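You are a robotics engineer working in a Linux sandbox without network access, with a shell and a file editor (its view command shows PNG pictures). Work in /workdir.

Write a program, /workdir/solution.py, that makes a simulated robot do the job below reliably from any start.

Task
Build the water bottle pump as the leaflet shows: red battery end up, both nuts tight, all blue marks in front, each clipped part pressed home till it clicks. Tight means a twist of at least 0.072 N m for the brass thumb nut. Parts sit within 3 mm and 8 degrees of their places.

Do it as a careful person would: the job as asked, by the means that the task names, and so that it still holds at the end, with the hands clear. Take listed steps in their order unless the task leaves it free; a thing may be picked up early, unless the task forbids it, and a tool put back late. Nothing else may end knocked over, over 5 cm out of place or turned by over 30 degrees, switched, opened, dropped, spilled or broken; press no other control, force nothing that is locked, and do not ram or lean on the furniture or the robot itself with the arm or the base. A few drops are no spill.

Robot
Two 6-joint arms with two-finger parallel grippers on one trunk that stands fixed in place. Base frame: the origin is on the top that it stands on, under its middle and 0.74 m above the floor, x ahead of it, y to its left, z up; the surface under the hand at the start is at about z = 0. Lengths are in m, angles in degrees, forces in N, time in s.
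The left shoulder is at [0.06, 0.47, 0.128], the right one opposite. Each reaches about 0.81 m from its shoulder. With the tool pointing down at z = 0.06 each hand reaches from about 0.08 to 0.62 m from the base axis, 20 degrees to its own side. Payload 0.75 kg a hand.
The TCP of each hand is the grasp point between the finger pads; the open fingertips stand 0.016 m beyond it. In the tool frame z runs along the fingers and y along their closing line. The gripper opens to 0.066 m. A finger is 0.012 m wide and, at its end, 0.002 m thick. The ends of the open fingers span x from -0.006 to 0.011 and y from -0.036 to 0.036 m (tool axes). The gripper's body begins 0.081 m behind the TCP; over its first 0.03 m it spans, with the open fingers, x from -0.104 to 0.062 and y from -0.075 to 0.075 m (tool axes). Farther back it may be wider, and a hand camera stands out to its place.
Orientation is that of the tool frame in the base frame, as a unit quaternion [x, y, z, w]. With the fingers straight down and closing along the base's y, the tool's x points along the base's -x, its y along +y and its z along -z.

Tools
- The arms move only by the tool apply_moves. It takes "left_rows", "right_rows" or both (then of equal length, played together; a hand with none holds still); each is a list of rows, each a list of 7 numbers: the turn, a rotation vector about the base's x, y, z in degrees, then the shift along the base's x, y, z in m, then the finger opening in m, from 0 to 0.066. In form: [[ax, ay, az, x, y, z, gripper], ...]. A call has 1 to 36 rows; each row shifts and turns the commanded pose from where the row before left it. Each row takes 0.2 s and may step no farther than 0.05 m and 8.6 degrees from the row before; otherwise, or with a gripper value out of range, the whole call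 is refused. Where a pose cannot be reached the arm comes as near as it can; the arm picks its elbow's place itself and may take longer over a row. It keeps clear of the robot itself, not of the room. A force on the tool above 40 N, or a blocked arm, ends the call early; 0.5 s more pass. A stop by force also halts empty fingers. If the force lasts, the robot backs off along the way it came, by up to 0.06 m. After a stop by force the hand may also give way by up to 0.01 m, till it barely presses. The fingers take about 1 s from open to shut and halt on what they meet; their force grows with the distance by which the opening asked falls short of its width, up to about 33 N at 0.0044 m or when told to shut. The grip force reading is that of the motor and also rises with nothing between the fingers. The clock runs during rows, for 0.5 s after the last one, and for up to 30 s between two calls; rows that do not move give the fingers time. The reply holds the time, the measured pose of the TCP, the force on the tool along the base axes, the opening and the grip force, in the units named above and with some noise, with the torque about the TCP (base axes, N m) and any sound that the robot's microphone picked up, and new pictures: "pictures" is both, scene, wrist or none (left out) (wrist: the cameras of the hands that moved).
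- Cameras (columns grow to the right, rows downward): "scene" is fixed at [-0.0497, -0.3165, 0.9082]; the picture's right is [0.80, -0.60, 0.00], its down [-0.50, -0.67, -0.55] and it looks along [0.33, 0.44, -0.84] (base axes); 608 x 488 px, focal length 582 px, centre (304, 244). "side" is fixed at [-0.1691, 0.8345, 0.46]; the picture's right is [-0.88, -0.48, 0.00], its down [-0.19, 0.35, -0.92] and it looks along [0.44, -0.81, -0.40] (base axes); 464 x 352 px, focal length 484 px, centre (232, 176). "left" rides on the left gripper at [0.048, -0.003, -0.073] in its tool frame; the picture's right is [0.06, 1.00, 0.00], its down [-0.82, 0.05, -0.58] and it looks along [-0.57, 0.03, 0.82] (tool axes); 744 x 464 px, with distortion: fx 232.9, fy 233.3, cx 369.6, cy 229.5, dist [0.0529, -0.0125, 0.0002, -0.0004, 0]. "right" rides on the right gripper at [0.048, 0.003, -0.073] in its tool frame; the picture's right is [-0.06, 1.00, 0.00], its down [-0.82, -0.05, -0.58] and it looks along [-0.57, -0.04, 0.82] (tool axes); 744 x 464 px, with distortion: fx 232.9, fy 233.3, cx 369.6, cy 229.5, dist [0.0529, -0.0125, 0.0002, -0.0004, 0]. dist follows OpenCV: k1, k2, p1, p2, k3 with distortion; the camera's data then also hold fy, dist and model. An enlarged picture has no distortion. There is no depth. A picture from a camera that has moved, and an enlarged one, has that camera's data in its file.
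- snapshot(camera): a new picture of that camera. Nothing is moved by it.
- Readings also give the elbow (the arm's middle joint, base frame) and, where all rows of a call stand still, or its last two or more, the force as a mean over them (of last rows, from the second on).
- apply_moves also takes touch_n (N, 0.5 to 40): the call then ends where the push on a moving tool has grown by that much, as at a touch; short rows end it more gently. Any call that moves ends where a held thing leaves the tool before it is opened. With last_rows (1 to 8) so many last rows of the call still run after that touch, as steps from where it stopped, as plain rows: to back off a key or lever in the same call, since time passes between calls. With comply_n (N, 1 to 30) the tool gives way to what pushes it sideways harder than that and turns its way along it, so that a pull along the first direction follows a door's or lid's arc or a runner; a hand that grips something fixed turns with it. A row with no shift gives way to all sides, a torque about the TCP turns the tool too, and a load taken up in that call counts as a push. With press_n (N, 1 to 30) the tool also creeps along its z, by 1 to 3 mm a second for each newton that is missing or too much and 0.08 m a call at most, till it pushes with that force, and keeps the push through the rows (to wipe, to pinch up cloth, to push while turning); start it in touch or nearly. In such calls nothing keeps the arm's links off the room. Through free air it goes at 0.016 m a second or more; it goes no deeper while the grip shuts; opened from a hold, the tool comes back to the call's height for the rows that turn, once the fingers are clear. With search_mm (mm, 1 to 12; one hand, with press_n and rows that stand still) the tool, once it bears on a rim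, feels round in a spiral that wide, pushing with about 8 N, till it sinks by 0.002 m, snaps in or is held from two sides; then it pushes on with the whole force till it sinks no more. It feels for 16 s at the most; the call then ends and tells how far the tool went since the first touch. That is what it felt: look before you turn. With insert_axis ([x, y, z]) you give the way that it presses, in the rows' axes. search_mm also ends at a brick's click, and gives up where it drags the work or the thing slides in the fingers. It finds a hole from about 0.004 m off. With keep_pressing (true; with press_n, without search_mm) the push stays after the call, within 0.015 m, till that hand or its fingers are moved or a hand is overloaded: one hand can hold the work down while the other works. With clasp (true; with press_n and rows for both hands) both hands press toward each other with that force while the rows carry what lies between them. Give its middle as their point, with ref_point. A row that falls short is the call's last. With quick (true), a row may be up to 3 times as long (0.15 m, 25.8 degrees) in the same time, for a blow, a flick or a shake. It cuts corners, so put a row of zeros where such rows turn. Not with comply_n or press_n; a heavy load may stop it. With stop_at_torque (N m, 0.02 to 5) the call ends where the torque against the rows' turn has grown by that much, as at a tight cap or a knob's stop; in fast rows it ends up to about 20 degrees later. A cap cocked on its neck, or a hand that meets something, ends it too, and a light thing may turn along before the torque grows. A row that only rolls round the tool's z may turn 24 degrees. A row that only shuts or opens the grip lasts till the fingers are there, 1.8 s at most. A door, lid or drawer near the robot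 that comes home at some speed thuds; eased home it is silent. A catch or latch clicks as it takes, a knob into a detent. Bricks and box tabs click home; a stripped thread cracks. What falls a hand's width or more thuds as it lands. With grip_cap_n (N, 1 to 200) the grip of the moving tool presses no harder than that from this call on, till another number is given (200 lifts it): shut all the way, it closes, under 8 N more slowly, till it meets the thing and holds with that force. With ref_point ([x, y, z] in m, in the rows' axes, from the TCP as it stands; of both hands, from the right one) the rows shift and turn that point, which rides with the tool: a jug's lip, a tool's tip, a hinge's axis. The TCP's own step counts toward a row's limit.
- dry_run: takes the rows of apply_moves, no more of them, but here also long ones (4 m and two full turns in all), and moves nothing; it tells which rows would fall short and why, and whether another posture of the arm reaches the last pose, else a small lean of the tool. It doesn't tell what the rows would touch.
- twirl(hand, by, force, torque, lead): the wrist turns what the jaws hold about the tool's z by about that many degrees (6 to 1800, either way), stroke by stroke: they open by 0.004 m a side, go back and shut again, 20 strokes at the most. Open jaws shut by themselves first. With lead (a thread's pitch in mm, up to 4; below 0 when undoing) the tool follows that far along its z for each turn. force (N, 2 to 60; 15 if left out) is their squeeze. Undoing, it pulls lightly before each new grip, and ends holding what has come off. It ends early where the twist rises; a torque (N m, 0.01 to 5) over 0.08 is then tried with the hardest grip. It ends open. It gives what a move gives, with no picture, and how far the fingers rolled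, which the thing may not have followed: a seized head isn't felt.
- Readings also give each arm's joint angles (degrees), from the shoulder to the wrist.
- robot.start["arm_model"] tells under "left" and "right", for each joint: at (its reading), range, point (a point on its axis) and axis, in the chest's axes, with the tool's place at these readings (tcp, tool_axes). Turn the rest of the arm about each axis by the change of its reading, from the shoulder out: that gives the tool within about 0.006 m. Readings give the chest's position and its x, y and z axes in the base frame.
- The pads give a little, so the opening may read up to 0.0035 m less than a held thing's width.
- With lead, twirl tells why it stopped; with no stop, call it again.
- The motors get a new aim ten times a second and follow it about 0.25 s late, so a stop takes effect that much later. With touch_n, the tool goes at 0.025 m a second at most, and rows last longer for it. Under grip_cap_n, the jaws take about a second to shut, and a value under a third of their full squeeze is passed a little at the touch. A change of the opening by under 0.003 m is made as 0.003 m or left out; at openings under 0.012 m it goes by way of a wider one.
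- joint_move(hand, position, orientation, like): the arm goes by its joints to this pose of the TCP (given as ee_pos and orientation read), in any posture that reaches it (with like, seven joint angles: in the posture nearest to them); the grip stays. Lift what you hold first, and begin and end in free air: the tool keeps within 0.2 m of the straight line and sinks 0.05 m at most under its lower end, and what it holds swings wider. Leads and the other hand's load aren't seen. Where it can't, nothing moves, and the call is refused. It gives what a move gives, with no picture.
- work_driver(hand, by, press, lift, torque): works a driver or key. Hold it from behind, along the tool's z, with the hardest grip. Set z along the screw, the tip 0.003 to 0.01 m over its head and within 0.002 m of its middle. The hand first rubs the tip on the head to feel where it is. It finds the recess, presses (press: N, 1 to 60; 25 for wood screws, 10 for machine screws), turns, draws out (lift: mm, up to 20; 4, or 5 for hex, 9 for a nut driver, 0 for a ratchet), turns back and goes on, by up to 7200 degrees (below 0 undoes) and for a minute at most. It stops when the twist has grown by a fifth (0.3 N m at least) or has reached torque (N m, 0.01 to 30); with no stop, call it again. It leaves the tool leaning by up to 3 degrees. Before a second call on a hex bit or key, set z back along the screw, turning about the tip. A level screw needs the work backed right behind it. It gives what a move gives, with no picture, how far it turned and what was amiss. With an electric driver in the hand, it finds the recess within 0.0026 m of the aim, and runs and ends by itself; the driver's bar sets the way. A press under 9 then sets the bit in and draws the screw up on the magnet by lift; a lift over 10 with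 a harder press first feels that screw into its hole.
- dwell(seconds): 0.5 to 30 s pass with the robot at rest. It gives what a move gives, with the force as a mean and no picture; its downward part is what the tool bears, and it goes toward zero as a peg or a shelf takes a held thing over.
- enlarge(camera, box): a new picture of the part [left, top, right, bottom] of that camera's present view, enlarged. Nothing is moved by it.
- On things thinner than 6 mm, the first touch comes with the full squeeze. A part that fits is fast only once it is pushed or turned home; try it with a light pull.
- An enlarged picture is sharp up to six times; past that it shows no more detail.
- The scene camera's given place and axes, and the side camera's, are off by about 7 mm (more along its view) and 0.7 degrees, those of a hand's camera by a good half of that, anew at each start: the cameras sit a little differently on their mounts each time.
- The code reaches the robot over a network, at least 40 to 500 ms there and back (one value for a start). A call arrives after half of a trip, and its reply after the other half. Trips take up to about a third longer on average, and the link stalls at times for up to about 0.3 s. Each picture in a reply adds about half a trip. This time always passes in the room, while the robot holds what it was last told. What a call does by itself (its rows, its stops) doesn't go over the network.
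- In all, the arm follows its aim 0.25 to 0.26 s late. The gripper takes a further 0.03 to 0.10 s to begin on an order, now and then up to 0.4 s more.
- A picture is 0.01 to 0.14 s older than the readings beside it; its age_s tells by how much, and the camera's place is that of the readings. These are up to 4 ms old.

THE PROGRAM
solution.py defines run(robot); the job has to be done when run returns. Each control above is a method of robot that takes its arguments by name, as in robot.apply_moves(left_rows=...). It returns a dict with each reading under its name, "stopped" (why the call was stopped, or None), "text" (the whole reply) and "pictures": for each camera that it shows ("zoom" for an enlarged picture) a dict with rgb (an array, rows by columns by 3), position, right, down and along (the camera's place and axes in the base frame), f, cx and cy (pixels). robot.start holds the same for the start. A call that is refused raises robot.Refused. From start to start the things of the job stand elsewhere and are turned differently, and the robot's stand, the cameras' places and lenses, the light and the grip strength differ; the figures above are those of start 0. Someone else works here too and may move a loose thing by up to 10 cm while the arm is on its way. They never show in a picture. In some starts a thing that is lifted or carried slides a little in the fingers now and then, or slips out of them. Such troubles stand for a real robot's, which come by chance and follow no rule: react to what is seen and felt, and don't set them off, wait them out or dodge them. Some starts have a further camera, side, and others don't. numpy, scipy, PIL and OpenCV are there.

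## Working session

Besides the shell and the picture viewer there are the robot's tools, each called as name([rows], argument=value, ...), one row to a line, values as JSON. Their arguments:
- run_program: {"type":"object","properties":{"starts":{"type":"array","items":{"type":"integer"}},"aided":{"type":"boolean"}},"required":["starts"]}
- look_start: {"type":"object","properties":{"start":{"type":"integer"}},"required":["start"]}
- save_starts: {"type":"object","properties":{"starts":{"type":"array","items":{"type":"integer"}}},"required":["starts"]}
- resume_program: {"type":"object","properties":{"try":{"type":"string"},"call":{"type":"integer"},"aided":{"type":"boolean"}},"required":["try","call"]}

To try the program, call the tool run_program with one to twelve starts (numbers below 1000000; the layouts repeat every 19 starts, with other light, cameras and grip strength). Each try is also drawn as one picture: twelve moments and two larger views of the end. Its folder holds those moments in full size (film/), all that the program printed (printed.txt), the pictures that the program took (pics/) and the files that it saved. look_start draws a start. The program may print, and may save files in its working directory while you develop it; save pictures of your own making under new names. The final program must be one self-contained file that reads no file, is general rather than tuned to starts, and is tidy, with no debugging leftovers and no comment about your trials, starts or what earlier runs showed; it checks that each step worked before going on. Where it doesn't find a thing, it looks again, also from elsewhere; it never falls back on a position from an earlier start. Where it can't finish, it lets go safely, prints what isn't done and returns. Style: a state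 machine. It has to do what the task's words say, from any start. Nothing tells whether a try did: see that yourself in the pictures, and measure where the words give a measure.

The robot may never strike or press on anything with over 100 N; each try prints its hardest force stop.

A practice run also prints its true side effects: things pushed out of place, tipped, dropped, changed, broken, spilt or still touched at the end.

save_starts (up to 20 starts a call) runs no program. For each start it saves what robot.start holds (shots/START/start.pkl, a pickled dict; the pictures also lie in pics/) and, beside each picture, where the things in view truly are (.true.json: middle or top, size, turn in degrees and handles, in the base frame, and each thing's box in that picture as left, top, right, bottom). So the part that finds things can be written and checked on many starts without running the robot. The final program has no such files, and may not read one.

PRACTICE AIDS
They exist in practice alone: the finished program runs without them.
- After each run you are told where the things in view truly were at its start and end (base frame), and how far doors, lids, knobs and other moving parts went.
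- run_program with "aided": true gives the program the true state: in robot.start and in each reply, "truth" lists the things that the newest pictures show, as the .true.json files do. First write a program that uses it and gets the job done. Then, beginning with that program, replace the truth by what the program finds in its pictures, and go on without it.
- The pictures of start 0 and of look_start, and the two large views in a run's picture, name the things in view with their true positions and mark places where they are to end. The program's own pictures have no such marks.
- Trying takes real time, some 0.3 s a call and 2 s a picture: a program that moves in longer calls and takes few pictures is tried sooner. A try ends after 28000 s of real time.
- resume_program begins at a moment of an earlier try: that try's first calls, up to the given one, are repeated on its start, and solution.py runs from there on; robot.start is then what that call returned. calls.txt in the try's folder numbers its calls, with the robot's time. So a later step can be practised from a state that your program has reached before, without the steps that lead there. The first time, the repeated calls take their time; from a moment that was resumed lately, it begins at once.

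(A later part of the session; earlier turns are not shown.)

```bash
cd /workdir && cat src/a_geom.py src/b_shapes.py src/c_parts.py
```

```text
import itertools
from dataclasses import dataclass, field
from functools import lru_cache

import cv2
import numpy as np
from scipy.spatial import ConvexHull
from scipy.spatial.transform import Rotation

MM = 0.001
DEG = np.pi / 180
EX, EY, EZ = np.eye(3)


# ---------------------------------------------------------------------------
# Geometry: poses are 4 x 4 matrices, twists are [turn, shift]
# ---------------------------------------------------------------------------

def norm(v):
    return np.sqrt((np.asarray(v) ** 2).sum(-1))


def unit(v):
    return v / np.maximum(norm(v), 1e-12)[..., None]


def rot(vector):
    return cv2.Rodrigues(np.asarray(vector, float))[0]


def rotvec(matrix):
    return Rotation.from_matrix(matrix[..., :3, :3]).as_rotvec()


def pose(R=None, p=(0, 0, 0)):
    T = np.eye(4)
    if R is not None:
        T[:3, :3] = R
    T[:3, 3] = p
    return T


def shift(x=0.0, y=0.0, z=0.0):
    return pose(None, (x, y, z))


def turn(axis, degrees):
    return pose(rot(np.asarray(axis) * degrees * DEG))


def inv(T):
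    return np.linalg.inv(T)


def apply(T, points):
    return np.asarray(points) @ T[:3, :3].T + T[:3, 3]


def nudged(T, twist):
    """T turned about its own origin and shifted, both along the outer axes."""
    return pose(rot(twist[:3]) @ T[:3, :3], T[:3, 3] + twist[3:])


def twist_between(A, B):
    return np.r_[rotvec(B[:3, :3] @ A[:3, :3].T), B[:3, 3] - A[:3, 3]]


def swing(a, b):
    """The shortest rotation that takes direction a to direction b."""
    axis = np.cross(a, b)
    if norm(axis) < 1e-9:
        return np.eye(3) if a @ b > 0 else rot(np.pi * unit(np.cross(a, EX + 0.3 * EY)))
    return rot(unit(axis) * np.arctan2(norm(axis), a @ b))


def angle(a, b):
    return np.arctan2(norm(np.cross(a, b)), np.dot(a, b))


def ball(middle, radius):
    """Points on a sphere."""
    return middle + radius * unit(np.array([way for way in itertools.product((-1.0, 0.0, 1.0), repeat=3) if any(way)]))


def level_grid(xs, ys, step):
    return np.array([(x, y, 0) for y in np.arange(*ys, step) for x in np.arange(*xs, step)])


def wrap(a):
    return (a + np.pi) % (2 * np.pi) - np.pi


class Chain:
    """Kinematics of one arm: waist, shoulder, elbow and a three-axis wrist."""

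    JOINTS = [0, 1, 3, 4, 5, 6]

    def __init__(self, model, chest):
        at = np.array(model["at"])[self.JOINTS] * DEG
        points = np.array(model["point"])[self.JOINTS] + chest
        axes = np.array(model["axis"])[self.JOINTS]
        self.shoulder, elbow, wrist = points[1], points[2], points[4]
        tcp = np.array(model["tcp"]) + chest
        self.upper, self.fore, self.hand = norm(elbow - self.shoulder), norm(wrist - elbow), norm(tcp - wrist)
        self.signs = np.sign([axes[0, 2], 1, 1, axes[3] @ (wrist - elbow), 1, axes[5] @ (tcp - wrist)])
        self.limits = np.sort(np.array(model["range"])[self.JOINTS] * DEG * self.signs[:, None], axis=1)
        rise = elbow - self.shoulder
        self.crook = np.arctan2(rise @ np.cross(axes[1], EZ), rise[2]) - at[1]

    def from_reading(self, angles):
        return np.array(angles)[self.JOINTS] * DEG * self.signs

    def to_reading(self, q):
        return np.insert(q * self.signs / DEG, 2, 0.0).tolist()

    def links(self, q):
        """The tool's pose, and a point on and the direction of each joint's axis."""
        R1 = rot(EZ * q[0])
        R3 = R1 @ rot(EY * (q[1] + q[2]))
        R4 = R3 @ rot(EZ * q[3])
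        R6 = R4 @ rot(EY * q[4]) @ rot(EZ * q[5])
        elbow = self.shoulder + self.upper * (R1 @ rot(EY * (q[1] + self.crook)))[:, 2]
        wrist = elbow + self.fore * R3[:, 2]
        points = np.array([self.shoulder, self.shoulder, elbow, wrist, wrist, wrist])
        axes = np.array([EZ, R1[:, 1], R1[:, 1], R3[:, 2], R4[:, 1], R6[:, 2]])
        return pose(R6, wrist + self.hand * R6[:, 2]), points, axes

    def forward(self, q):
        return self.links(q)[0]

    def jacobian(self, q):
        T, points, axes = self.links(q)
        return np.vstack([axes.T, np.cross(axes, T[:3, 3] - points).T])

    def inverse(self, T):
        """Joint angles for one tool pose or many; out of reach, the arm is stretched."""
        R = T[..., :3, :3]
        w = T[..., :3, 3] - self.hand * R[..., 2] - self.shoulder
        reach = norm(w)
        q0 = np.arctan2(w[..., 1], w[..., 0])
        cosine = (reach ** 2 - self.upper ** 2 - self.fore ** 2) / (2 * self.upper * self.fore)
        bend = np.arccos(np.clip(cosine, -1, 1))
        lean = (np.arccos(w[..., 2] / reach)
                - np.arctan2(self.fore * np.sin(bend), self.upper + self.fore * np.cos(bend)))
        forearm = Rotation.from_euler("ZY", np.stack([q0, lean + bend], -1).reshape(-1, 2)).as_matrix()
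        W = np.swapaxes(forearm.reshape(R.shape), -1, -2) @ R
        return np.stack([q0, lean - self.crook, bend + self.crook, np.arctan2(W[..., 1, 2], W[..., 0, 2]),
                         np.arccos(np.clip(W[..., 2, 2], -1, 1)), np.arctan2(W[..., 2, 1], -W[..., 2, 0])], -1)

    def room(self, q):
        """How far (rad) the joints are from their limits and from a stretched elbow or wrist."""
        room = np.minimum(q - self.limits[:, 0], self.limits[:, 1] - q).min(-1)
        return np.minimum(room, np.minimum(q[..., 2] - self.crook, q[..., 4]) - 10 * DEG)


# ---------------------------------------------------------------------------
# Shapes: they give the edges to look for and the distances to keep
# ---------------------------------------------------------------------------

CORE = -999.0


def spaced(length, step):
    """Fractions that divide a length into pieces of about one step."""
    count = max(1, round(length / step))
    return (np.arange(count) + 0.5) / count


class Solid:
    """A profile of (radius, height) corners in mm, swept round a rectangle of half sizes `half`.

    The profile runs anticlockwise; the radius CORE fills the middle.  `paint` names the colour of
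    all faces, or of each face in turn."""

    def __init__(self, profile, paint, half=(0, 0), at=(0, 0, 0), step=1.0, rims=True):
        self.corners = np.array([complex(*corner) for corner in profile]) * MM
        self.half, self.step = np.array(half) * MM, step * MM
        self.at = at if np.shape(at) == (4, 4) else pose(None, np.array(at) * MM)
        self.back = inv(self.at)
        sides = np.roll(self.corners, -1) - self.corners
        self.lengths = np.abs(sides)
        self.ways = sides / self.lengths
        self.normals = -1j * self.ways
        self.real = self.corners.real > 0.5 * CORE * MM
        self.paint = np.resize(paint.split(), len(profile))
        extent = self.half + self.corners.real.max()
        self.box = apply(self.at, list(itertools.product(
            (-extent[0], extent[0]), (-extent[1], extent[1]), (self.corners.imag.min(), self.corners.imag.max()))))
        self.hubs = self.half * np.array([[1, 1], [-1, 1], [-1, -1], [1, -1]])
        self.rims = np.concatenate([self.rim(i) for i in np.flatnonzero(self.real)], axis=1)
        if not rims:
            self.rims = self.rims[:, :0]

    def loop(self, corner, step):
        """Points round the solid at one place of the profile, with their level outward directions."""
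        feet, outward = [], []
        for k in range(4):
            if corner.real > 0:
                turns = (k + spaced(corner.real * np.pi / 2, step)) * np.pi / 2
                feet.append(np.tile(self.hubs[k], (len(turns), 1)))
                outward.append(turns)
            side = self.hubs[(k + 1) % 4] - self.hubs[k]
            if norm(side) > 0:
                inset = max(0.0, -corner.real)
                along = inset + spaced(norm(side) - 2 * inset, step) * (norm(side) - 2 * inset)
                feet.append(self.hubs[k] + np.outer(along, unit(side)))
                outward.append(np.full(len(along), (k + 1) * np.pi / 2))
        feet, turns = np.vstack(feet), np.concatenate(outward)
        outward = np.column_stack([np.cos(turns), np.sin(turns), 0 * turns])
        return np.column_stack([feet, np.full(len(feet), corner.imag)]) + corner.real * outward, outward

    def rim(self, i):
        """Points, tangents and the two faces' normals along the edge at corner i."""
        points, outward = self.loop(self.corners[i], self.step)
        faces = [n.real * outward + n.imag * EZ for n in (self.normals[i - 1], self.normals[i])]
        return np.array([points, np.cross(EZ, outward), *faces])

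    def outline(self, eye):
        """The same along the lines where a curved face turns away from the eye."""
        lines = []
        for i in np.flatnonzero(self.real & np.roll(self.real, -1) & (self.normals.real > 0.2)):
            if self.lengths[i] < 0.9 * self.step:
                continue
            start, n = self.corners[i], self.normals[i]
            along = start + spaced(self.lengths[i], self.step) * self.lengths[i] * self.ways[i]
            for k, hub in enumerate(self.hubs):
                if start.real == 0:
                    pairs = [(k * np.pi / 2, (k + 1) * np.pi / 2)]
                else:
                    sight = complex(*(eye[:2] - hub))
                    cosine = (start.real - n.imag * (eye[2] - start.imag) / n.real) / (abs(sight) + 1e-9)
                    turns = np.angle(sight) + np.array([-1, 1]) * np.arccos(np.clip(cosine, -1, 1))
                    pairs = [(t, t) for t in turns if abs(cosine) < 1 and int(t // (np.pi / 2)) % 4 == k]
                for pair in pairs:
                    out = [np.array([np.cos(t), np.sin(t), 0]) for t in pair]
                    points = np.r_[hub, 0] + np.outer(along.real, out[0]) + np.outer(along.imag, EZ)
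                    rest = [self.ways[i].real * out[0] + self.ways[i].imag * EZ]
                    rest += [n.real * o + n.imag * EZ for o in out]
                    lines.append(np.array([points, *(np.broadcast_to(v, points.shape) for v in rest)]))
        return lines

    def edges(self, eye):
        """Points, tangents and outward directions of the edges that face the eye."""
        eye = apply(self.back, eye)
        points, tangents, first, second = np.concatenate([self.rims, *self.outline(eye)], axis=1)
        sight = unit(eye - points)
        facing = np.maximum((sight * first).sum(1), (sight * second).sum(1)) > -1e-6
        R = self.at[:3, :3]
        return np.array([apply(self.at, points), tangents @ R.T, unit(first + second) @ R.T])[:, facing]

    def skin(self, step):
        """Points spread over the faces, with their normals and paints."""
        inner = -self.half.min()
        for i in np.flatnonzero(self.real | np.roll(self.real, -1)):
            start, end = (complex(max(c.real, inner), c.imag) for c in np.roll(self.corners, -i)[:2])
            if abs(end - start) > 1.4 * MM:
                for t in spaced(abs(end - start), step):
                    points, outward = self.loop(start + t * (end - start), step)
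                    normals = self.normals[i].real * outward + self.normals[i].imag * EZ
                    yield apply(self.at, points), normals @ self.at[:3, :3].T, np.full(len(points), self.paint[i])

    def distance(self, points):
        points = apply(self.back, points)
        x, y = np.abs(points[:, 0]) - self.half[0], np.abs(points[:, 1]) - self.half[1]
        radius = np.hypot(np.maximum(x, 0), np.maximum(y, 0)) + np.minimum(np.maximum(x, y), 0)
        local = ((radius + 1j * points[:, 2])[:, None] - self.corners) * self.ways.conj()
        gaps = np.abs(local - np.clip(local.real, 0, self.lengths))
        nearest = np.arange(len(points)), gaps.argmin(1)
        return np.where(local.imag[nearest] > 1e-9, -1, 1) * gaps[nearest]


def block(size, at, paint, step=1.0):
    """A box of `size` whose underside has its middle at `at`, in mm."""
    return Solid([(CORE, 0), (0, 0), (0, size[2]), (CORE, size[2])], paint, (size[0] / 2, size[1] / 2), at, step)


def filled(profile, paint, **options):
    return Solid([(CORE, profile[0][1]), *profile, (CORE, profile[-1][1])], paint, **options)


def tube(inner, outer, bottom, top, paint, **options):
    return Solid([(inner, bottom), (outer, bottom), (outer, top), (inner, top)], paint, **options)


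def bar(start, end, radius, paint):
    start, end = np.array(start, float), np.array(end, float)
    at = pose(swing(EZ, unit(end - start)), start * MM)
    return filled([(radius, 0), (radius, norm(end - start))], paint, at=at, step=2, rims=False)


class Volume:
    """Something within the bounds of some corners that can tell its `distance` from points."""

    def __init__(self, corners):
        self.low, self.high = corners.min(0), corners.max(0)
        self.middle, self.radius = (self.low + self.high) / 2, norm(self.high - self.low) / 2

    def hides(self, points, eye):
        """Which points cannot be seen from the eye because of it."""
        rays = unit(eye - points) + 1e-12
        crossings = np.array([self.low - points, self.high - points]) / rays
        travelled = np.maximum(crossings.min(0).max(1), 0.0) + 0.1 * MM
        end = np.minimum(crossings.max(0).min(1), norm(eye - points))
        hidden = np.zeros(len(points), bool)
        live = np.flatnonzero(travelled < end)
        for k in range(24):
            if len(live) == 0:
                break
            gaps = self.distance(points[live] + travelled[live, None] * rays[live])
            hidden[live] = gaps < 0
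            travelled[live] += gaps + (0.4 + 0.12 * k) * MM
            live = live[(gaps >= 0) & (travelled[live] < end[live])]
        return hidden


class Shape(Volume):
    def __init__(self, *solids):
        super().__init__(np.vstack([solid.box for solid in solids]))
        self.solids = solids
        skin = [patch for solid in solids for patch in solid.skin(max(2.5 * MM, self.radius / 14))]
        self.points, self.normals, self.paints = (np.concatenate(column) for column in zip(*skin))
        self.hull = np.vstack([self.points, *(apply(solid.at, solid.rims[0, ::3]) for solid in solids)])

    def edges(self, eye):
        return np.concatenate([solid.edges(eye) for solid in self.solids], axis=1)

    def distance(self, points, far=0.02):
        """Signed distance; beyond `far` it is only a lower bound."""
        gaps = norm(np.maximum(np.maximum(self.low - points, points - self.high), 0))
        near = gaps < far
        if near.any():
            gaps[near] = np.min([solid.distance(points[near]) for solid in self.solids], axis=0)
        return gaps


@dataclass(eq=False)
class Body:
    shape: Volume
    T: np.ndarray

    @property
    def middle(self):
        return apply(self.T, self.shape.middle)

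    def distance(self, points, far=0.02):
        return self.shape.distance((points - self.T[:3, 3]) @ self.T[:3, :3], far)

    def hides(self, points, eye):
        back = inv(self.T)
        return self.shape.hides(apply(back, points), apply(back, eye))


def lofted(*slices):
    """The corners of level rectangles, each given as (z, x from, x to, y from, y to) in mm."""
    return np.array([(x, y, z) for z, *ends in slices for x in ends[:2] for y in ends[2:]]) * MM


class Hulls(Volume):
    """The union of the convex hulls of sets of corners."""

    def __init__(self, *corner_sets):
        super().__init__(np.vstack(corner_sets))
        hulls = [ConvexHull(corners) for corners in corner_sets]
        planes = [np.unique(hull.equations.round(5), axis=0) for hull in hulls]
        self.planes, self.firsts = np.vstack(planes), np.cumsum([0, *map(len, planes[:-1])])
        sides = [hull.points[np.delete(face, k)] for hull in hulls for i, face in enumerate(hull.simplices)
                 for k, j in enumerate(hull.neighbors[i]) if i < j and norm(hull.equations[i] - hull.equations[j]) > 1e-4]
        self.points = np.vstack([*corner_sets, *(a + np.outer(spaced(norm(b - a), 14 * MM), b - a) for a, b in sides)])

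    def distance(self, points, far=None):
        gaps = self.planes[:, :3] @ points.T + self.planes[:, 3:]
        return np.min([part.max(0) for part in np.split(gaps, self.firsts[1:])], axis=0)


# ---------------------------------------------------------------------------
# The kit's parts, in mm, each upright as it sits in the pump with its front toward -x
# ---------------------------------------------------------------------------

OVAL = (0, 18)
BASE = Shape(
    filled([(28.55, 23.45), (28.55, 33.95), (25.4, 33.95), (25.4, 37.25), (23.3, 39.95)], "pale", half=OVAL, step=2),
    Solid([(8.05, 39.95), (12.4, 39.95), (12.4, 45.8), (9.35, 45.95), (8.05, 43.65)], "pale", at=(0, 11, 0)),
    Solid([(9.4, 39.95), (12.1, 39.95), (12.1, 53.85), (10.7, 53.95), (9.4, 51.65)], "dark", at=(0, -15.5, 0)),
    *(filled([(1.98, 39.95), (1.98, 116.5)], "steel", at=(0, y, 0), rims=False) for y in (-34, 34)))
VALVE = Shape(filled([(7.52, 0.15), (7.52, 11.2), (4, 14.8)], "red"))
BATTERY = Shape(filled([(8.91, 0.4), (8.91, 53.5), (8.91, 62.9)], "blue blue red red red"),
                filled([(3.93, 62.9), (3.93, 64.5)], "steel"))
HEAD = Shape(Solid([(CORE, 9), (8.2, 9), (8.2, 0), (13, 0), (13, 8.95), (13, 12.05), (13, 21.6), (12.6, 22.1),
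                    (5.6, 22.1), (4.4, 19.5), (4.4, 15), (CORE, 15)], "dark" + " cream" * 3 + " dark" + " cream" * 7))
MOTOR = Shape(filled([(2.7, 0), (3.75, 1), (3.75, 5.4)], "brass"),
              filled([(12, 5.4), (12, 34.35), (12, 38.8)], "steel steel dark dark dark"))
SPACER = Shape(tube(2.58, 5.97, 0, 66.9, "white"))
NUT = Shape(Solid([(2.4, 0), (7.2, 0), (7.3, 9.5), (6.9, 10), (2.4, 10)], "brass"))
RING = Shape(Solid([(9.7, 0), (16, 0), (16, 7.5), (15.6, 8), (9.7, 8)], "sky"))
KEY = Shape(filled([(2.9, 0), (2.9, 5.5)], "steel"), filled([(11.75, 5.5), (11.75, 13.2), (11.2, 14)], "steel"))
SHELL = Shape(tube(26, 28.5, 0, 94.4, "gloss gloss gloss dark", half=OVAL, step=2))
SHELL_MARK = np.array([(-28.7, y, z) for y in range(-5, 6, 2) for z in (3, 5.5, 8)]) * MM
LID = Shape(
    filled([(25.4, 0), (25.4, 5.9), (28.5, 5.9), (28.5, 15.4), (26.05, 18)], "dark", half=OVAL, step=2),
    Solid([(3.3, 18), (8.87, 18), (8.87, 26.3), (4.5, 26.4), (3.3, 24.8)], "white", at=(0, -16, 0)),
    Solid([(4.4, 18), (8.03, 18), (8.03, 26), (5.6, 26), (4.4, 23.8)], "steel", at=(0, 26, 0)))
SPOUT_LINE = [(0, 0, 23.9), (0, 0, 35.3), (0, 2.5, 40.1), (0, 7.1, 42.65), (0, 56.3, 48.5), (0, 60.8, 47.6),
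              (0, 64.5, 44.2), (0, 70.4, 29.45)]
SPOUT = Shape(filled([(2.75, 0.1), (3.82, 1.2), (3.82, 7)], "steel"), filled([(7.33, 7), (7.33, 23.9)], "dark", step=0.6),
              *(bar(a, b, 3.47, "steel") for a, b in zip(SPOUT_LINE, SPOUT_LINE[1:])))
CIRCUIT = Shape(
    block((21.9, 79.9, 1.6), (0, 0, 0), "green"), *(block((9.1, 40.1, 1.6), (x, 0, 0), "green") for x in (-15.5, 15.5)),
    block((13.8, 13.8, 8.6), (0, 0, 1.6), "dark"), block((8.2, 14.1, 0.3), (-16, 0, 6.2), "blue"),
    filled([(3.05, 10.2), (3.05, 11.7)], "red"), *(tube(3, 3.01, 0, 1.6, "green", at=(0, y, 0)) for y in (-34, 34)))
BOARD_TOP = 9 * MM
BOARD = Shape(block((269.7, 619.7, 8.7), (-20, 0, -9), "board", step=6))
HOLDERS = [Shape(solid) for solid in (
    tube(9.55, 13, 0.4, 11, "dark", at=(-35, 100, 0)), tube(4.55, 13.05, 0.4, 7, "dark", at=(-105, 225, 0)),
    tube(3.7, 10.5, 0.4, 8, "dark", at=(-105, -245, 0)), tube(4.3, 9.4, 0.2, 8.8, "dark", at=(50, -283, 0)),
    block((15.8, 6, 43.6), (50, -246, 0), "dark", step=2), tube(35, 35.95, 0, 13, "dark", step=2),
    *(block((31.6, 7.1, 11.8), (50, y, 0), "dark", step=2) for y in (141.8, 188.2)),
    *(block((8.9, 33.5, 28.5), (x, 0, 0), "dark", step=2) for x in (-33.4, 33.4)))]
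```

```bash
cd /workdir && cat src/c_tkinds.py src/e_arm.py
```

```text
FINGERTIP = np.array([2.5, 0, 15.7]) * MM
DOWN = np.diag([-1.0, 1.0, -1.0])


@dataclass(eq=False)
class Grasp:
    """The tool's pose in a part's frame; only a `final` grasp will do for fitting the part."""
    T: np.ndarray
    width: float
    cost: float
    final: bool


def grasps(point, width, bites, pitches, facings=(0,), final=True, offset=2):
    """Grasps of a point (mm) that the fingertips pass by each bite, pitched either way about the closing line."""
    return [Grasp(shift(*np.array(point) * MM) @ turn(EZ, facing) @ turn(EY, pitch) @ pose(DOWN)
                  @ shift(-offset * MM, 0, bite * MM - FINGERTIP[2]), width * MM, 0.25 * rank, final)
            for rank, bite in enumerate(bites) for facing in facings for pitch in sorted({*pitches, *np.negative(pitches)})]


@dataclass(eq=False)
class Kind:
    """What there is to know of a kind of part.

    `cue` is the paint that gives it away (None: only its edges do), `tilts` are the ways in which it may be found,
    `rests` those in which it may be put down (none: it goes from hand to hand), and `entry` is how far above its
    seat (mm) it first meets the pump.  A part that clips in has `pushes`, the ways of setting the fingertips on it;
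    if that list is empty, it is pressed home in the grip."""
    shape: Shape
    cue: str
    tilts: tuple
    rests: tuple
    entry: float
    grasps: list
    pushes: list = None
    round: bool = True


def pushes(height, opening, facings=(0,)):
    return grasps((0, 0, height), opening, (0,), (0, 10), facings, offset=2.5)


FLATS = (90, 270)
UPRIGHT, TURNING = (0, 15, 30, 45), (40, 50, 70, 90, 110, 130, 140, 165)
KINDS = dict(
    valve=Kind(VALVE, "red", (0, 25, 90, 180), (0, 90), 6.1,
               grasps((0, 0, 9.5), 15, (3,), UPRIGHT) + grasps((0, 0, 6), 15, (3,), TURNING, final=False)),
    battery=Kind(BATTERY, "red", (0, 90, 180), (0, 90), 14,
                 grasps((0, 0, 54), 17.8, (7, 3.5), UPRIGHT) + grasps((0, 0, 32), 17.8, (4,), TURNING, final=False)),
    head=Kind(HEAD, "cream", (0, 25, 90, 155, 180), (0, 90), 8.5,
              grasps((0, 0, 13), 26, (7, 4), UPRIGHT) + grasps((0, 0, 11), 26, (7, 3), TURNING, final=False), pushes(22.1, 16)),
    motor=Kind(MOTOR, None, (0, 90, 180), (90,), 5.4,
               grasps((0, 0, 26), 24, (7, 4), UPRIGHT) + grasps((0, 0, 22), 24, (6,), TURNING, final=False), pushes(38.8, 13)),
    spacer=Kind(SPACER, None, (0, 90), (0, 90), 77,
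                grasps((0, 0, 57), 11.9, (7, 3), (0, 15, 30)) + grasps((0, 0, 45), 11.9, (3.5, 2), TURNING, final=False)),
    circuit=Kind(CIRCUIT, "green", (0,), (0,), 10,
                 grasps((0, 0, 0.8), 40.1, (7, 0.5), (0, 15), FLATS)
                 + grasps((0, 0, 6), 13.8, (3,), (0, 20), (0, 180), final=False), round=False),
    nut=Kind(NUT, "brass", (0, 90), (0,), 8.5,
             grasps((0, 0, 6), 14.5, (4,), (0,), offset=0) + grasps((0, 0, 6.5), 14.5, (3, 1.5), (0, 20, 40, 50), final=False)),
    shell=Kind(SHELL, "dark", (0, -90), (0, 90, -90), 6,
               grasps((0, 0, 82), 57, (7,), (0, 15, 30), FLATS)
               + [grasp for y in (-45.2, 45.2) for z, pitches in ((84, (20, 35, 45, 55)), (10.4, (125, 135, 145, 160)))
                  for grasp in grasps((0, y, z), 3.5, (5,), pitches, (0, 180), final=False)],
               pushes(94.4, 64, (56, 124, 236, 304)), round=False),
    lid=Kind(LID, "dark", (0, 180), (0,), 5.9, grasps((0, 0, 11), 57, (4, 2), (0, 15, 30), FLATS), pushes(18, 34, FLATS),
             round=False),
    spout=Kind(SPOUT, None, (0, 90, -90), (), 7,
               grasps((0, 0, 31), 6.9, (4,), (0, 15, 30), FLATS)
               + grasps((0, 0, 13), 14.7, (4.5, 3), (90, 105, 120), (0, 180), final=False), [], round=False),
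    ring=Kind(RING, "sky", (0, 25, 90), (0,), 8.3, grasps((0, 0, 5), 32, (3.5, 1.8), UPRIGHT), pushes(8, 24)),
    key=Kind(KEY, None, (0, 30, 90, 180), (0,), 5.5, grasps((0, 0, 10), 23.5, (3.5, 2), UPRIGHT), pushes(14, 13)))

# The leaflet's steps: each part and its seat in the base's frame.
STEPS = [("valve", 11, 41), ("battery", -15.5, 40.1), ("head", 11, 46.5), ("motor", 11, 63.2), ("spacer", 34, 39.95),
         ("spacer", -34, 39.95), ("circuit", 0, 107.4), ("nut", 34, 109), ("nut", -34, 109), ("shell", 0, 33.95),
         ("lid", 0, 122.45), ("spout", 26, 141.45), ("ring", -16, 140.45), ("key", -16, 143.25)]


@dataclass(eq=False)
class Part(Body):
    """A part of the kit; its pose is None while it is not known."""
    name: str
    seat: np.ndarray
    fitted: bool = False
    mark_seen: bool = False

    @property
    def kind(self):
        return KINDS[self.name]


# ---------------------------------------------------------------------------
# Arms: calibration of joints and camera, and moves that allow for sag and friction
# ---------------------------------------------------------------------------

WIDE_OPEN = 0.066
FINGER = lofted((15.7, -2.8, 7.8, 0, 2), (0, -10.5, 11.5, 0.3, 8), (-20, -20, 18.5, 2.4, 16.5), (-48, -31, 28, 5, 26.5),
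                (-78, -22, 19, 6, 26.5))
PALM = [lofted((-72, -37, 25, -80, 80), (-105, -37, 25, -80, 80)),
        lofted((-63, 38, 66, -15, 15), (-100, 20, 66, -15, 15), (-135, 0, 25, -15, 15)),
        lofted((-88, -112, -30, -28, 28), (-145, -122, -30, -28, 28)),
        lofted((-100, -42, 42, -42, 42), (-250, -42, 42, -42, 42))]


def fingers(opening):
    return [(FINGER + EY * opening / 2) * [1, side, 1] for side in (1, -1)]


@lru_cache(maxsize=None)
def hand_hulls(opening_mm):
    return Hulls(*fingers(opening_mm * MM), *PALM)


class Trouble(Exception):
    """A step did not work out."""


class Stopped(Trouble):
    """A move was cut short, so that the commanded pose is only roughly known."""


def carry_twist(lever):
    """The matrix that restates a twist about a point `lever` farther on."""
    matrix = np.eye(6)
    matrix[3:, :3] = np.cross(np.eye(3), lever).T
    return matrix


def paced(length, speed):
    """Marks along a way, one for each row, that close up toward its end."""
    left, step = [0.0], min(3 * MM, 0.2 * speed)
    while left[-1] + 1.7 * step < length or left[-1] + 0.2 * speed < length:
        left.append(left[-1] + step)
        step = min(2.5 * step, 0.2 * speed)
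    return length - np.array(left[::-1])


class Calibration:
    """The errors of an arm's joint zeros, of its stand and of its camera's mount."""

    DOUBT = np.r_[np.array([1, 0.6, 0.6, 3, 3, 3, 0.4, 0.4, 1.5]) * DEG, np.array([15, 15, 5]) * MM,
                  np.full(3, 0.5 * DEG), np.full(3, 5 * MM)]
    FLOOR = spread_of(0.06, 0.15)

    def __init__(self, chain, mount):
        self.chain, self.drawn_mount, self.sightings = chain, mount, []
        self.spread = np.diag(self.DOUBT ** 2)
        self.adopt(np.zeros(18))

    def adopt(self, errors):
        shoulder = shift(*self.chain.shoulder)
        self.errors, self.zeros = errors, errors[:6]
        self.stand = nudged(shoulder, errors[6:12]) @ inv(shoulder)
        self.mount = nudged(self.drawn_mount, errors[12:])

    def tool(self, q):
        return self.stand @ self.chain.forward(q + self.zeros)

    def influence(self, q, point):
        """How the errors move a frame at `point` that rides with the camera."""
        T = self.tool(q)
        return np.hstack([carry_twist(point - T[:3, 3]) @ self.chain.jacobian(q + self.zeros),
                          carry_twist(point - self.chain.shoulder),
                          carry_twist(point - apply(T, self.mount[:3, 3])) @ np.kron(np.eye(2), T[:3, :3])])

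    def doubt(self, q, point):
        J = self.influence(q, point)
        return J @ self.spread @ J.T + self.FLOOR

    def add(self, q, seen, known, spread):
        """Learn from a thing whose pose is `known` and that the camera has `seen` in its own frame."""
        self.sightings.append((q, seen, known, inv(spread + self.FLOOR)))
        for trust in (1e6, 1e6, 100, 20, 20):
            H = np.diag(self.DOUBT ** -2)
            g = -H @ self.errors
            for q, seen, known, weight in self.sightings:
                miss = twist_between(self.tool(q) @ self.mount @ seen, known)
                weight = weight / (1 + miss @ weight @ miss / trust)
                J = self.influence(q, known[:3, 3])
                H, g = H + J.T @ weight @ J, g + J.T @ weight @ miss
            self.adopt(self.errors + np.linalg.solve(H, g))
        self.spread = inv(H)


class Arm:
    SAG = np.array([0, 2.4, 2.3, 5, 2, 0]) * DEG
    FRICTION = np.array([0.31, 0.1, 0.1, 0.2, 0.17, 0.25]) * DEG
    LOAD_FRICTION = np.array([0, 1.3, 1.4, 0, 0, 0]) * DEG
    STIFFNESS = np.array([150, 320, 300, 25, 75, 20])

    def __init__(self, robot, name):
        start = robot.start
        self.robot, self.name = robot, name
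        self.chain = Chain(start["arm_model"][name], np.array(start["chest position"]))
        self.lens, self.grey, self.heard = start["pictures"][name], 0.0, ""
        self.note(start)
        self.calibration = Calibration(self.chain, inv(self.chain.forward(self.q)) @ camera_pose(self.lens))
        self.aim, self.opening, self.rows = self.q, WIDE_OPEN, []
        self.trim, self.lessons = np.zeros(6), 0
        self.part, self.hold, self.final = None, None, False

    def note(self, reply):
        R = Rotation.from_quat(reply[self.name + "_orientation"]).as_matrix()
        self.q = self.chain.inverse(pose(R, reply[self.name + "_ee_pos"]))
        self.width, self.force, self.torque = (np.array(reply[f"{self.name}_{key}"])[()]
                                               for key in ("grip_width", "contact_force", "ft_torque"))
        self.reply = reply
        self.heard += reply.get("heard", "")

    @property
    def T(self):
        return self.calibration.tool(self.q)

    @property
    def camera(self):
        return self.T @ self.calibration.mount

    @property
    def hand(self):
        return Body(hand_hulls(round(self.width / MM)), self.T)

    @property
    def load(self):
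        return Body(self.part.shape, self.T @ self.hold)

    def forearm(self, q):
        """Points along the forearm's axis."""
        points = apply(self.calibration.stand, self.chain.links(q + self.calibration.zeros)[1])
        return np.linspace(points[2], points[3], 8)

    def joints(self, T):
        """The readings at which the tool has the pose (or poses) T, and the room that the joints have there."""
        q = self.chain.inverse(inv(self.calibration.stand) @ T)
        read = q - self.calibration.zeros
        return read, np.minimum(self.chain.room(read), q[..., 2] - self.chain.crook - 6 * DEG)

    def play(self, q):
        """The middle and the half width of the band in which the joints may rest beside their aims."""
        T, points, axes = self.chain.links(q)
        levers = (np.cross(EZ, apply(T, -0.1 * EZ) - points) * axes).sum(1)
        return self.SAG * levers + self.trim, self.FRICTION + self.LOAD_FRICTION * np.abs(levers)

    def aim_for(self, q, ways=0):
        sag, friction = self.play(q)
        return q - sag + ways * friction

    def rows_to(self, start, aim):
        step = twist_between(self.chain.forward(start), self.chain.forward(aim))
        only_rolls = (start == aim)[:5].all()
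        if norm(step[:3]) > (23 if only_rolls else 8.5) * DEG or norm(step[3:]) > 0.049:
            return self.rows_to(start, (start + aim) / 2) + self.rows_to((start + aim) / 2, aim)
        return [[*(step[:3] / DEG).tolist(), *step[3:].tolist(), float(self.opening)]]

    def queue(self, aims):
        """Add a row for each of some joint aims to those that are to be played."""
        for aim in aims:
            self.rows += self.rows_to(self.aim, aim)
            self.aim = aim

    def send(self, aims, **options):
        self.queue(aims)
        rows, self.rows = self.rows, []
        for first in range(0, len(rows), 36):
            self.note(self.robot.apply_moves(**{self.name + "_rows": rows[first:first + 36]}, **options))
            if self.reply["stopped"]:
                self.aim = self.q
                raise Stopped(self.reply["stopped"])

    def take_aim(self):
        """Make the commanded pose known by commanding the present one; only in free air."""
        aim = self.aim_for(self.q)
        T = self.chain.forward(aim)
        self.note(self.robot.joint_move(hand=self.name, position=T[:3, 3].tolist(), like=self.chain.to_reading(aim),
                                        orientation=Rotation.from_matrix(T[:3, :3]).as_quat().tolist()))
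        self.aim = aim

    def follow(self, path, speed=0.22):
        """Go through joint readings, slowing down toward the last."""
        self.trim, self.lessons = np.zeros(6), 0
        path = np.array([self.q, *path])
        legs = np.diff(path, axis=0)
        twists = np.array([self.chain.jacobian(q + leg / 2) @ leg for q, leg in zip(path, legs)])
        marks = np.r_[0, np.cumsum(np.maximum(norm(twists[:, 3:]), 0.32 * norm(twists[:, :3])) + 1e-9)]
        aims = []
        for mark in paced(marks[-1], speed):
            i = min(np.searchsorted(marks, mark), len(legs)) - 1
            q = path[i] + legs[i] * (mark - marks[i]) / (marks[i + 1] - marks[i])
            aims.append(self.aim_for(q, np.sign(legs[i])))
        self.send(aims + aims[-1:])

    def slide(self, move, speed=0.08, first=np.zeros(6), point=FINGERTIP, free=True):
        """Move a point of the tool by the twist `first` at once and then by `move` in a straight line."""
        T, q, aims = nudged(self.chain.forward(self.aim), first * [1, 1, 1, 0, 0, 0]), self.q, []
        aim, start = self.chain.inverse(T), apply(self.T, point) + first[3:]
        for mark in [*paced(norm(move), speed), norm(move)]:
            (sag, friction), tool = self.play(q), self.calibration.tool(q)
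            J = (carry_twist(tool[:3, :3] @ point) @ self.chain.jacobian(q + self.calibration.zeros))[3:]
            steer = inv(self.chain.jacobian(aim))[:, 3:]
            wanted, across = start + mark * unit(move) - apply(tool, point), unit(J[:, 0])
            lead = np.zeros(3)
            if abs(wanted @ across) < 0.25 * MM:
                wanted -= across * (wanted @ across)
                lead = across * (q - sag - aim)[0] / (steer[0] @ across)
            for _ in range(200):
                miss = wanted - J @ (np.clip(q, aim + steer @ lead + sag - friction, aim + steer @ lead + sag + friction) - q)
                if norm(miss) < 0.15 * MM:
                    break
                lead += 0.5 * miss
            T = shift(*lead) @ T
            aim = self.chain.inverse(T)
            q = np.clip(q, aim + sag - friction, aim + sag + friction)
            aims.append(aim)
        self.send(aims)
        if free:
            self.lessons += 1
            self.trim += (self.q - q) / min(self.lessons + 0.3, 3)

    def approach(self, goal, way, stops, point=FINGERTIP):
        """Bring the tool toward a pose along a line, correcting one of its points at each distance (mm) in `stops`."""
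        for left in np.array(stops) * MM:
            miss = apply(goal, point) - left * way - apply(self.T, point)
            askew = twist_between(self.T, goal)[:3]
            askew *= self.lessons == 1 and norm(askew) > 0.7 * DEG
            self.slide(way * (miss @ way), first=np.r_[askew, miss - way * (miss @ way)], point=point)
            trace("  approach", left / MM, (apply(self.T, point) - apply(goal, point) + left * way) / MM, twist_between(goal, self.T)[:3] / DEG)

    def bear_down(self, T, force):
        """Push the fingertips down with a force, at the height that they have, over their place in the pose T."""
        T = shift(z=(apply(self.T, FINGERTIP) - apply(T, FINGERTIP))[2]) @ T
        q = self.joints(T)[0]
        give = -force * (carry_twist(T[:3, :3] @ FINGERTIP) @ self.chain.jacobian(q + self.calibration.zeros))[5] / self.STIFFNESS
        self.send(list(np.linspace(self.aim, self.aim_for(q, np.tanh(give / self.play(q)[1])) + give, 4)[1:]))

    def relax(self):
        """Begin the next move by no longer pushing on anything."""
        self.queue([self.aim_for(self.q)])

    def roll_to(self, roll, **options):
        self.send([np.r_[self.aim[:5], roll]], **options)

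    def grip(self, opening, wait=True):
        self.relax()
        self.opening = opening
        (self.send if wait else self.queue)([self.aim])

    def view(self, points):
        """An enlarged picture of the hand's camera that just holds the points, with the fingers masked."""
        lens, local = self.lens, apply(inv(self.camera), points)
        rays = local[:, :2] / np.maximum(local[:, 2:], 0.01)
        square = np.minimum((rays ** 2).sum(1, keepdims=True), 4)
        pixels = rays * (1 + lens["dist"][0] * square + lens["dist"][1] * square ** 2) * lens["f"] + [lens["cx"], lens["cy"]]
        full = np.array(lens["rgb"].shape[1::-1])
        size = np.clip(np.ptp(pixels, axis=0), full[1] / 6, full)
        corner = np.clip((pixels.min(0) + pixels.max(0) - size) / 2, 0, full - size)
        for _ in range(4):
            before = self.T[:3, 3]
            picture = self.robot.enlarge(camera=self.name, box=np.r_[corner, corner + size].tolist())["pictures"]["zoom"]
            self.q = self.chain.inverse(camera_pose(picture) @ inv(self.calibration.drawn_mount))
            if norm(self.T[:3, 3] - before) < 0.8 * MM:
                break
        masks = [np.vstack([ball(corner, 0.6 * MM) for corner in apply(self.T, finger)]) for finger in fingers(self.width)]
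        return View(picture, self.camera, masks, self.grey)
```

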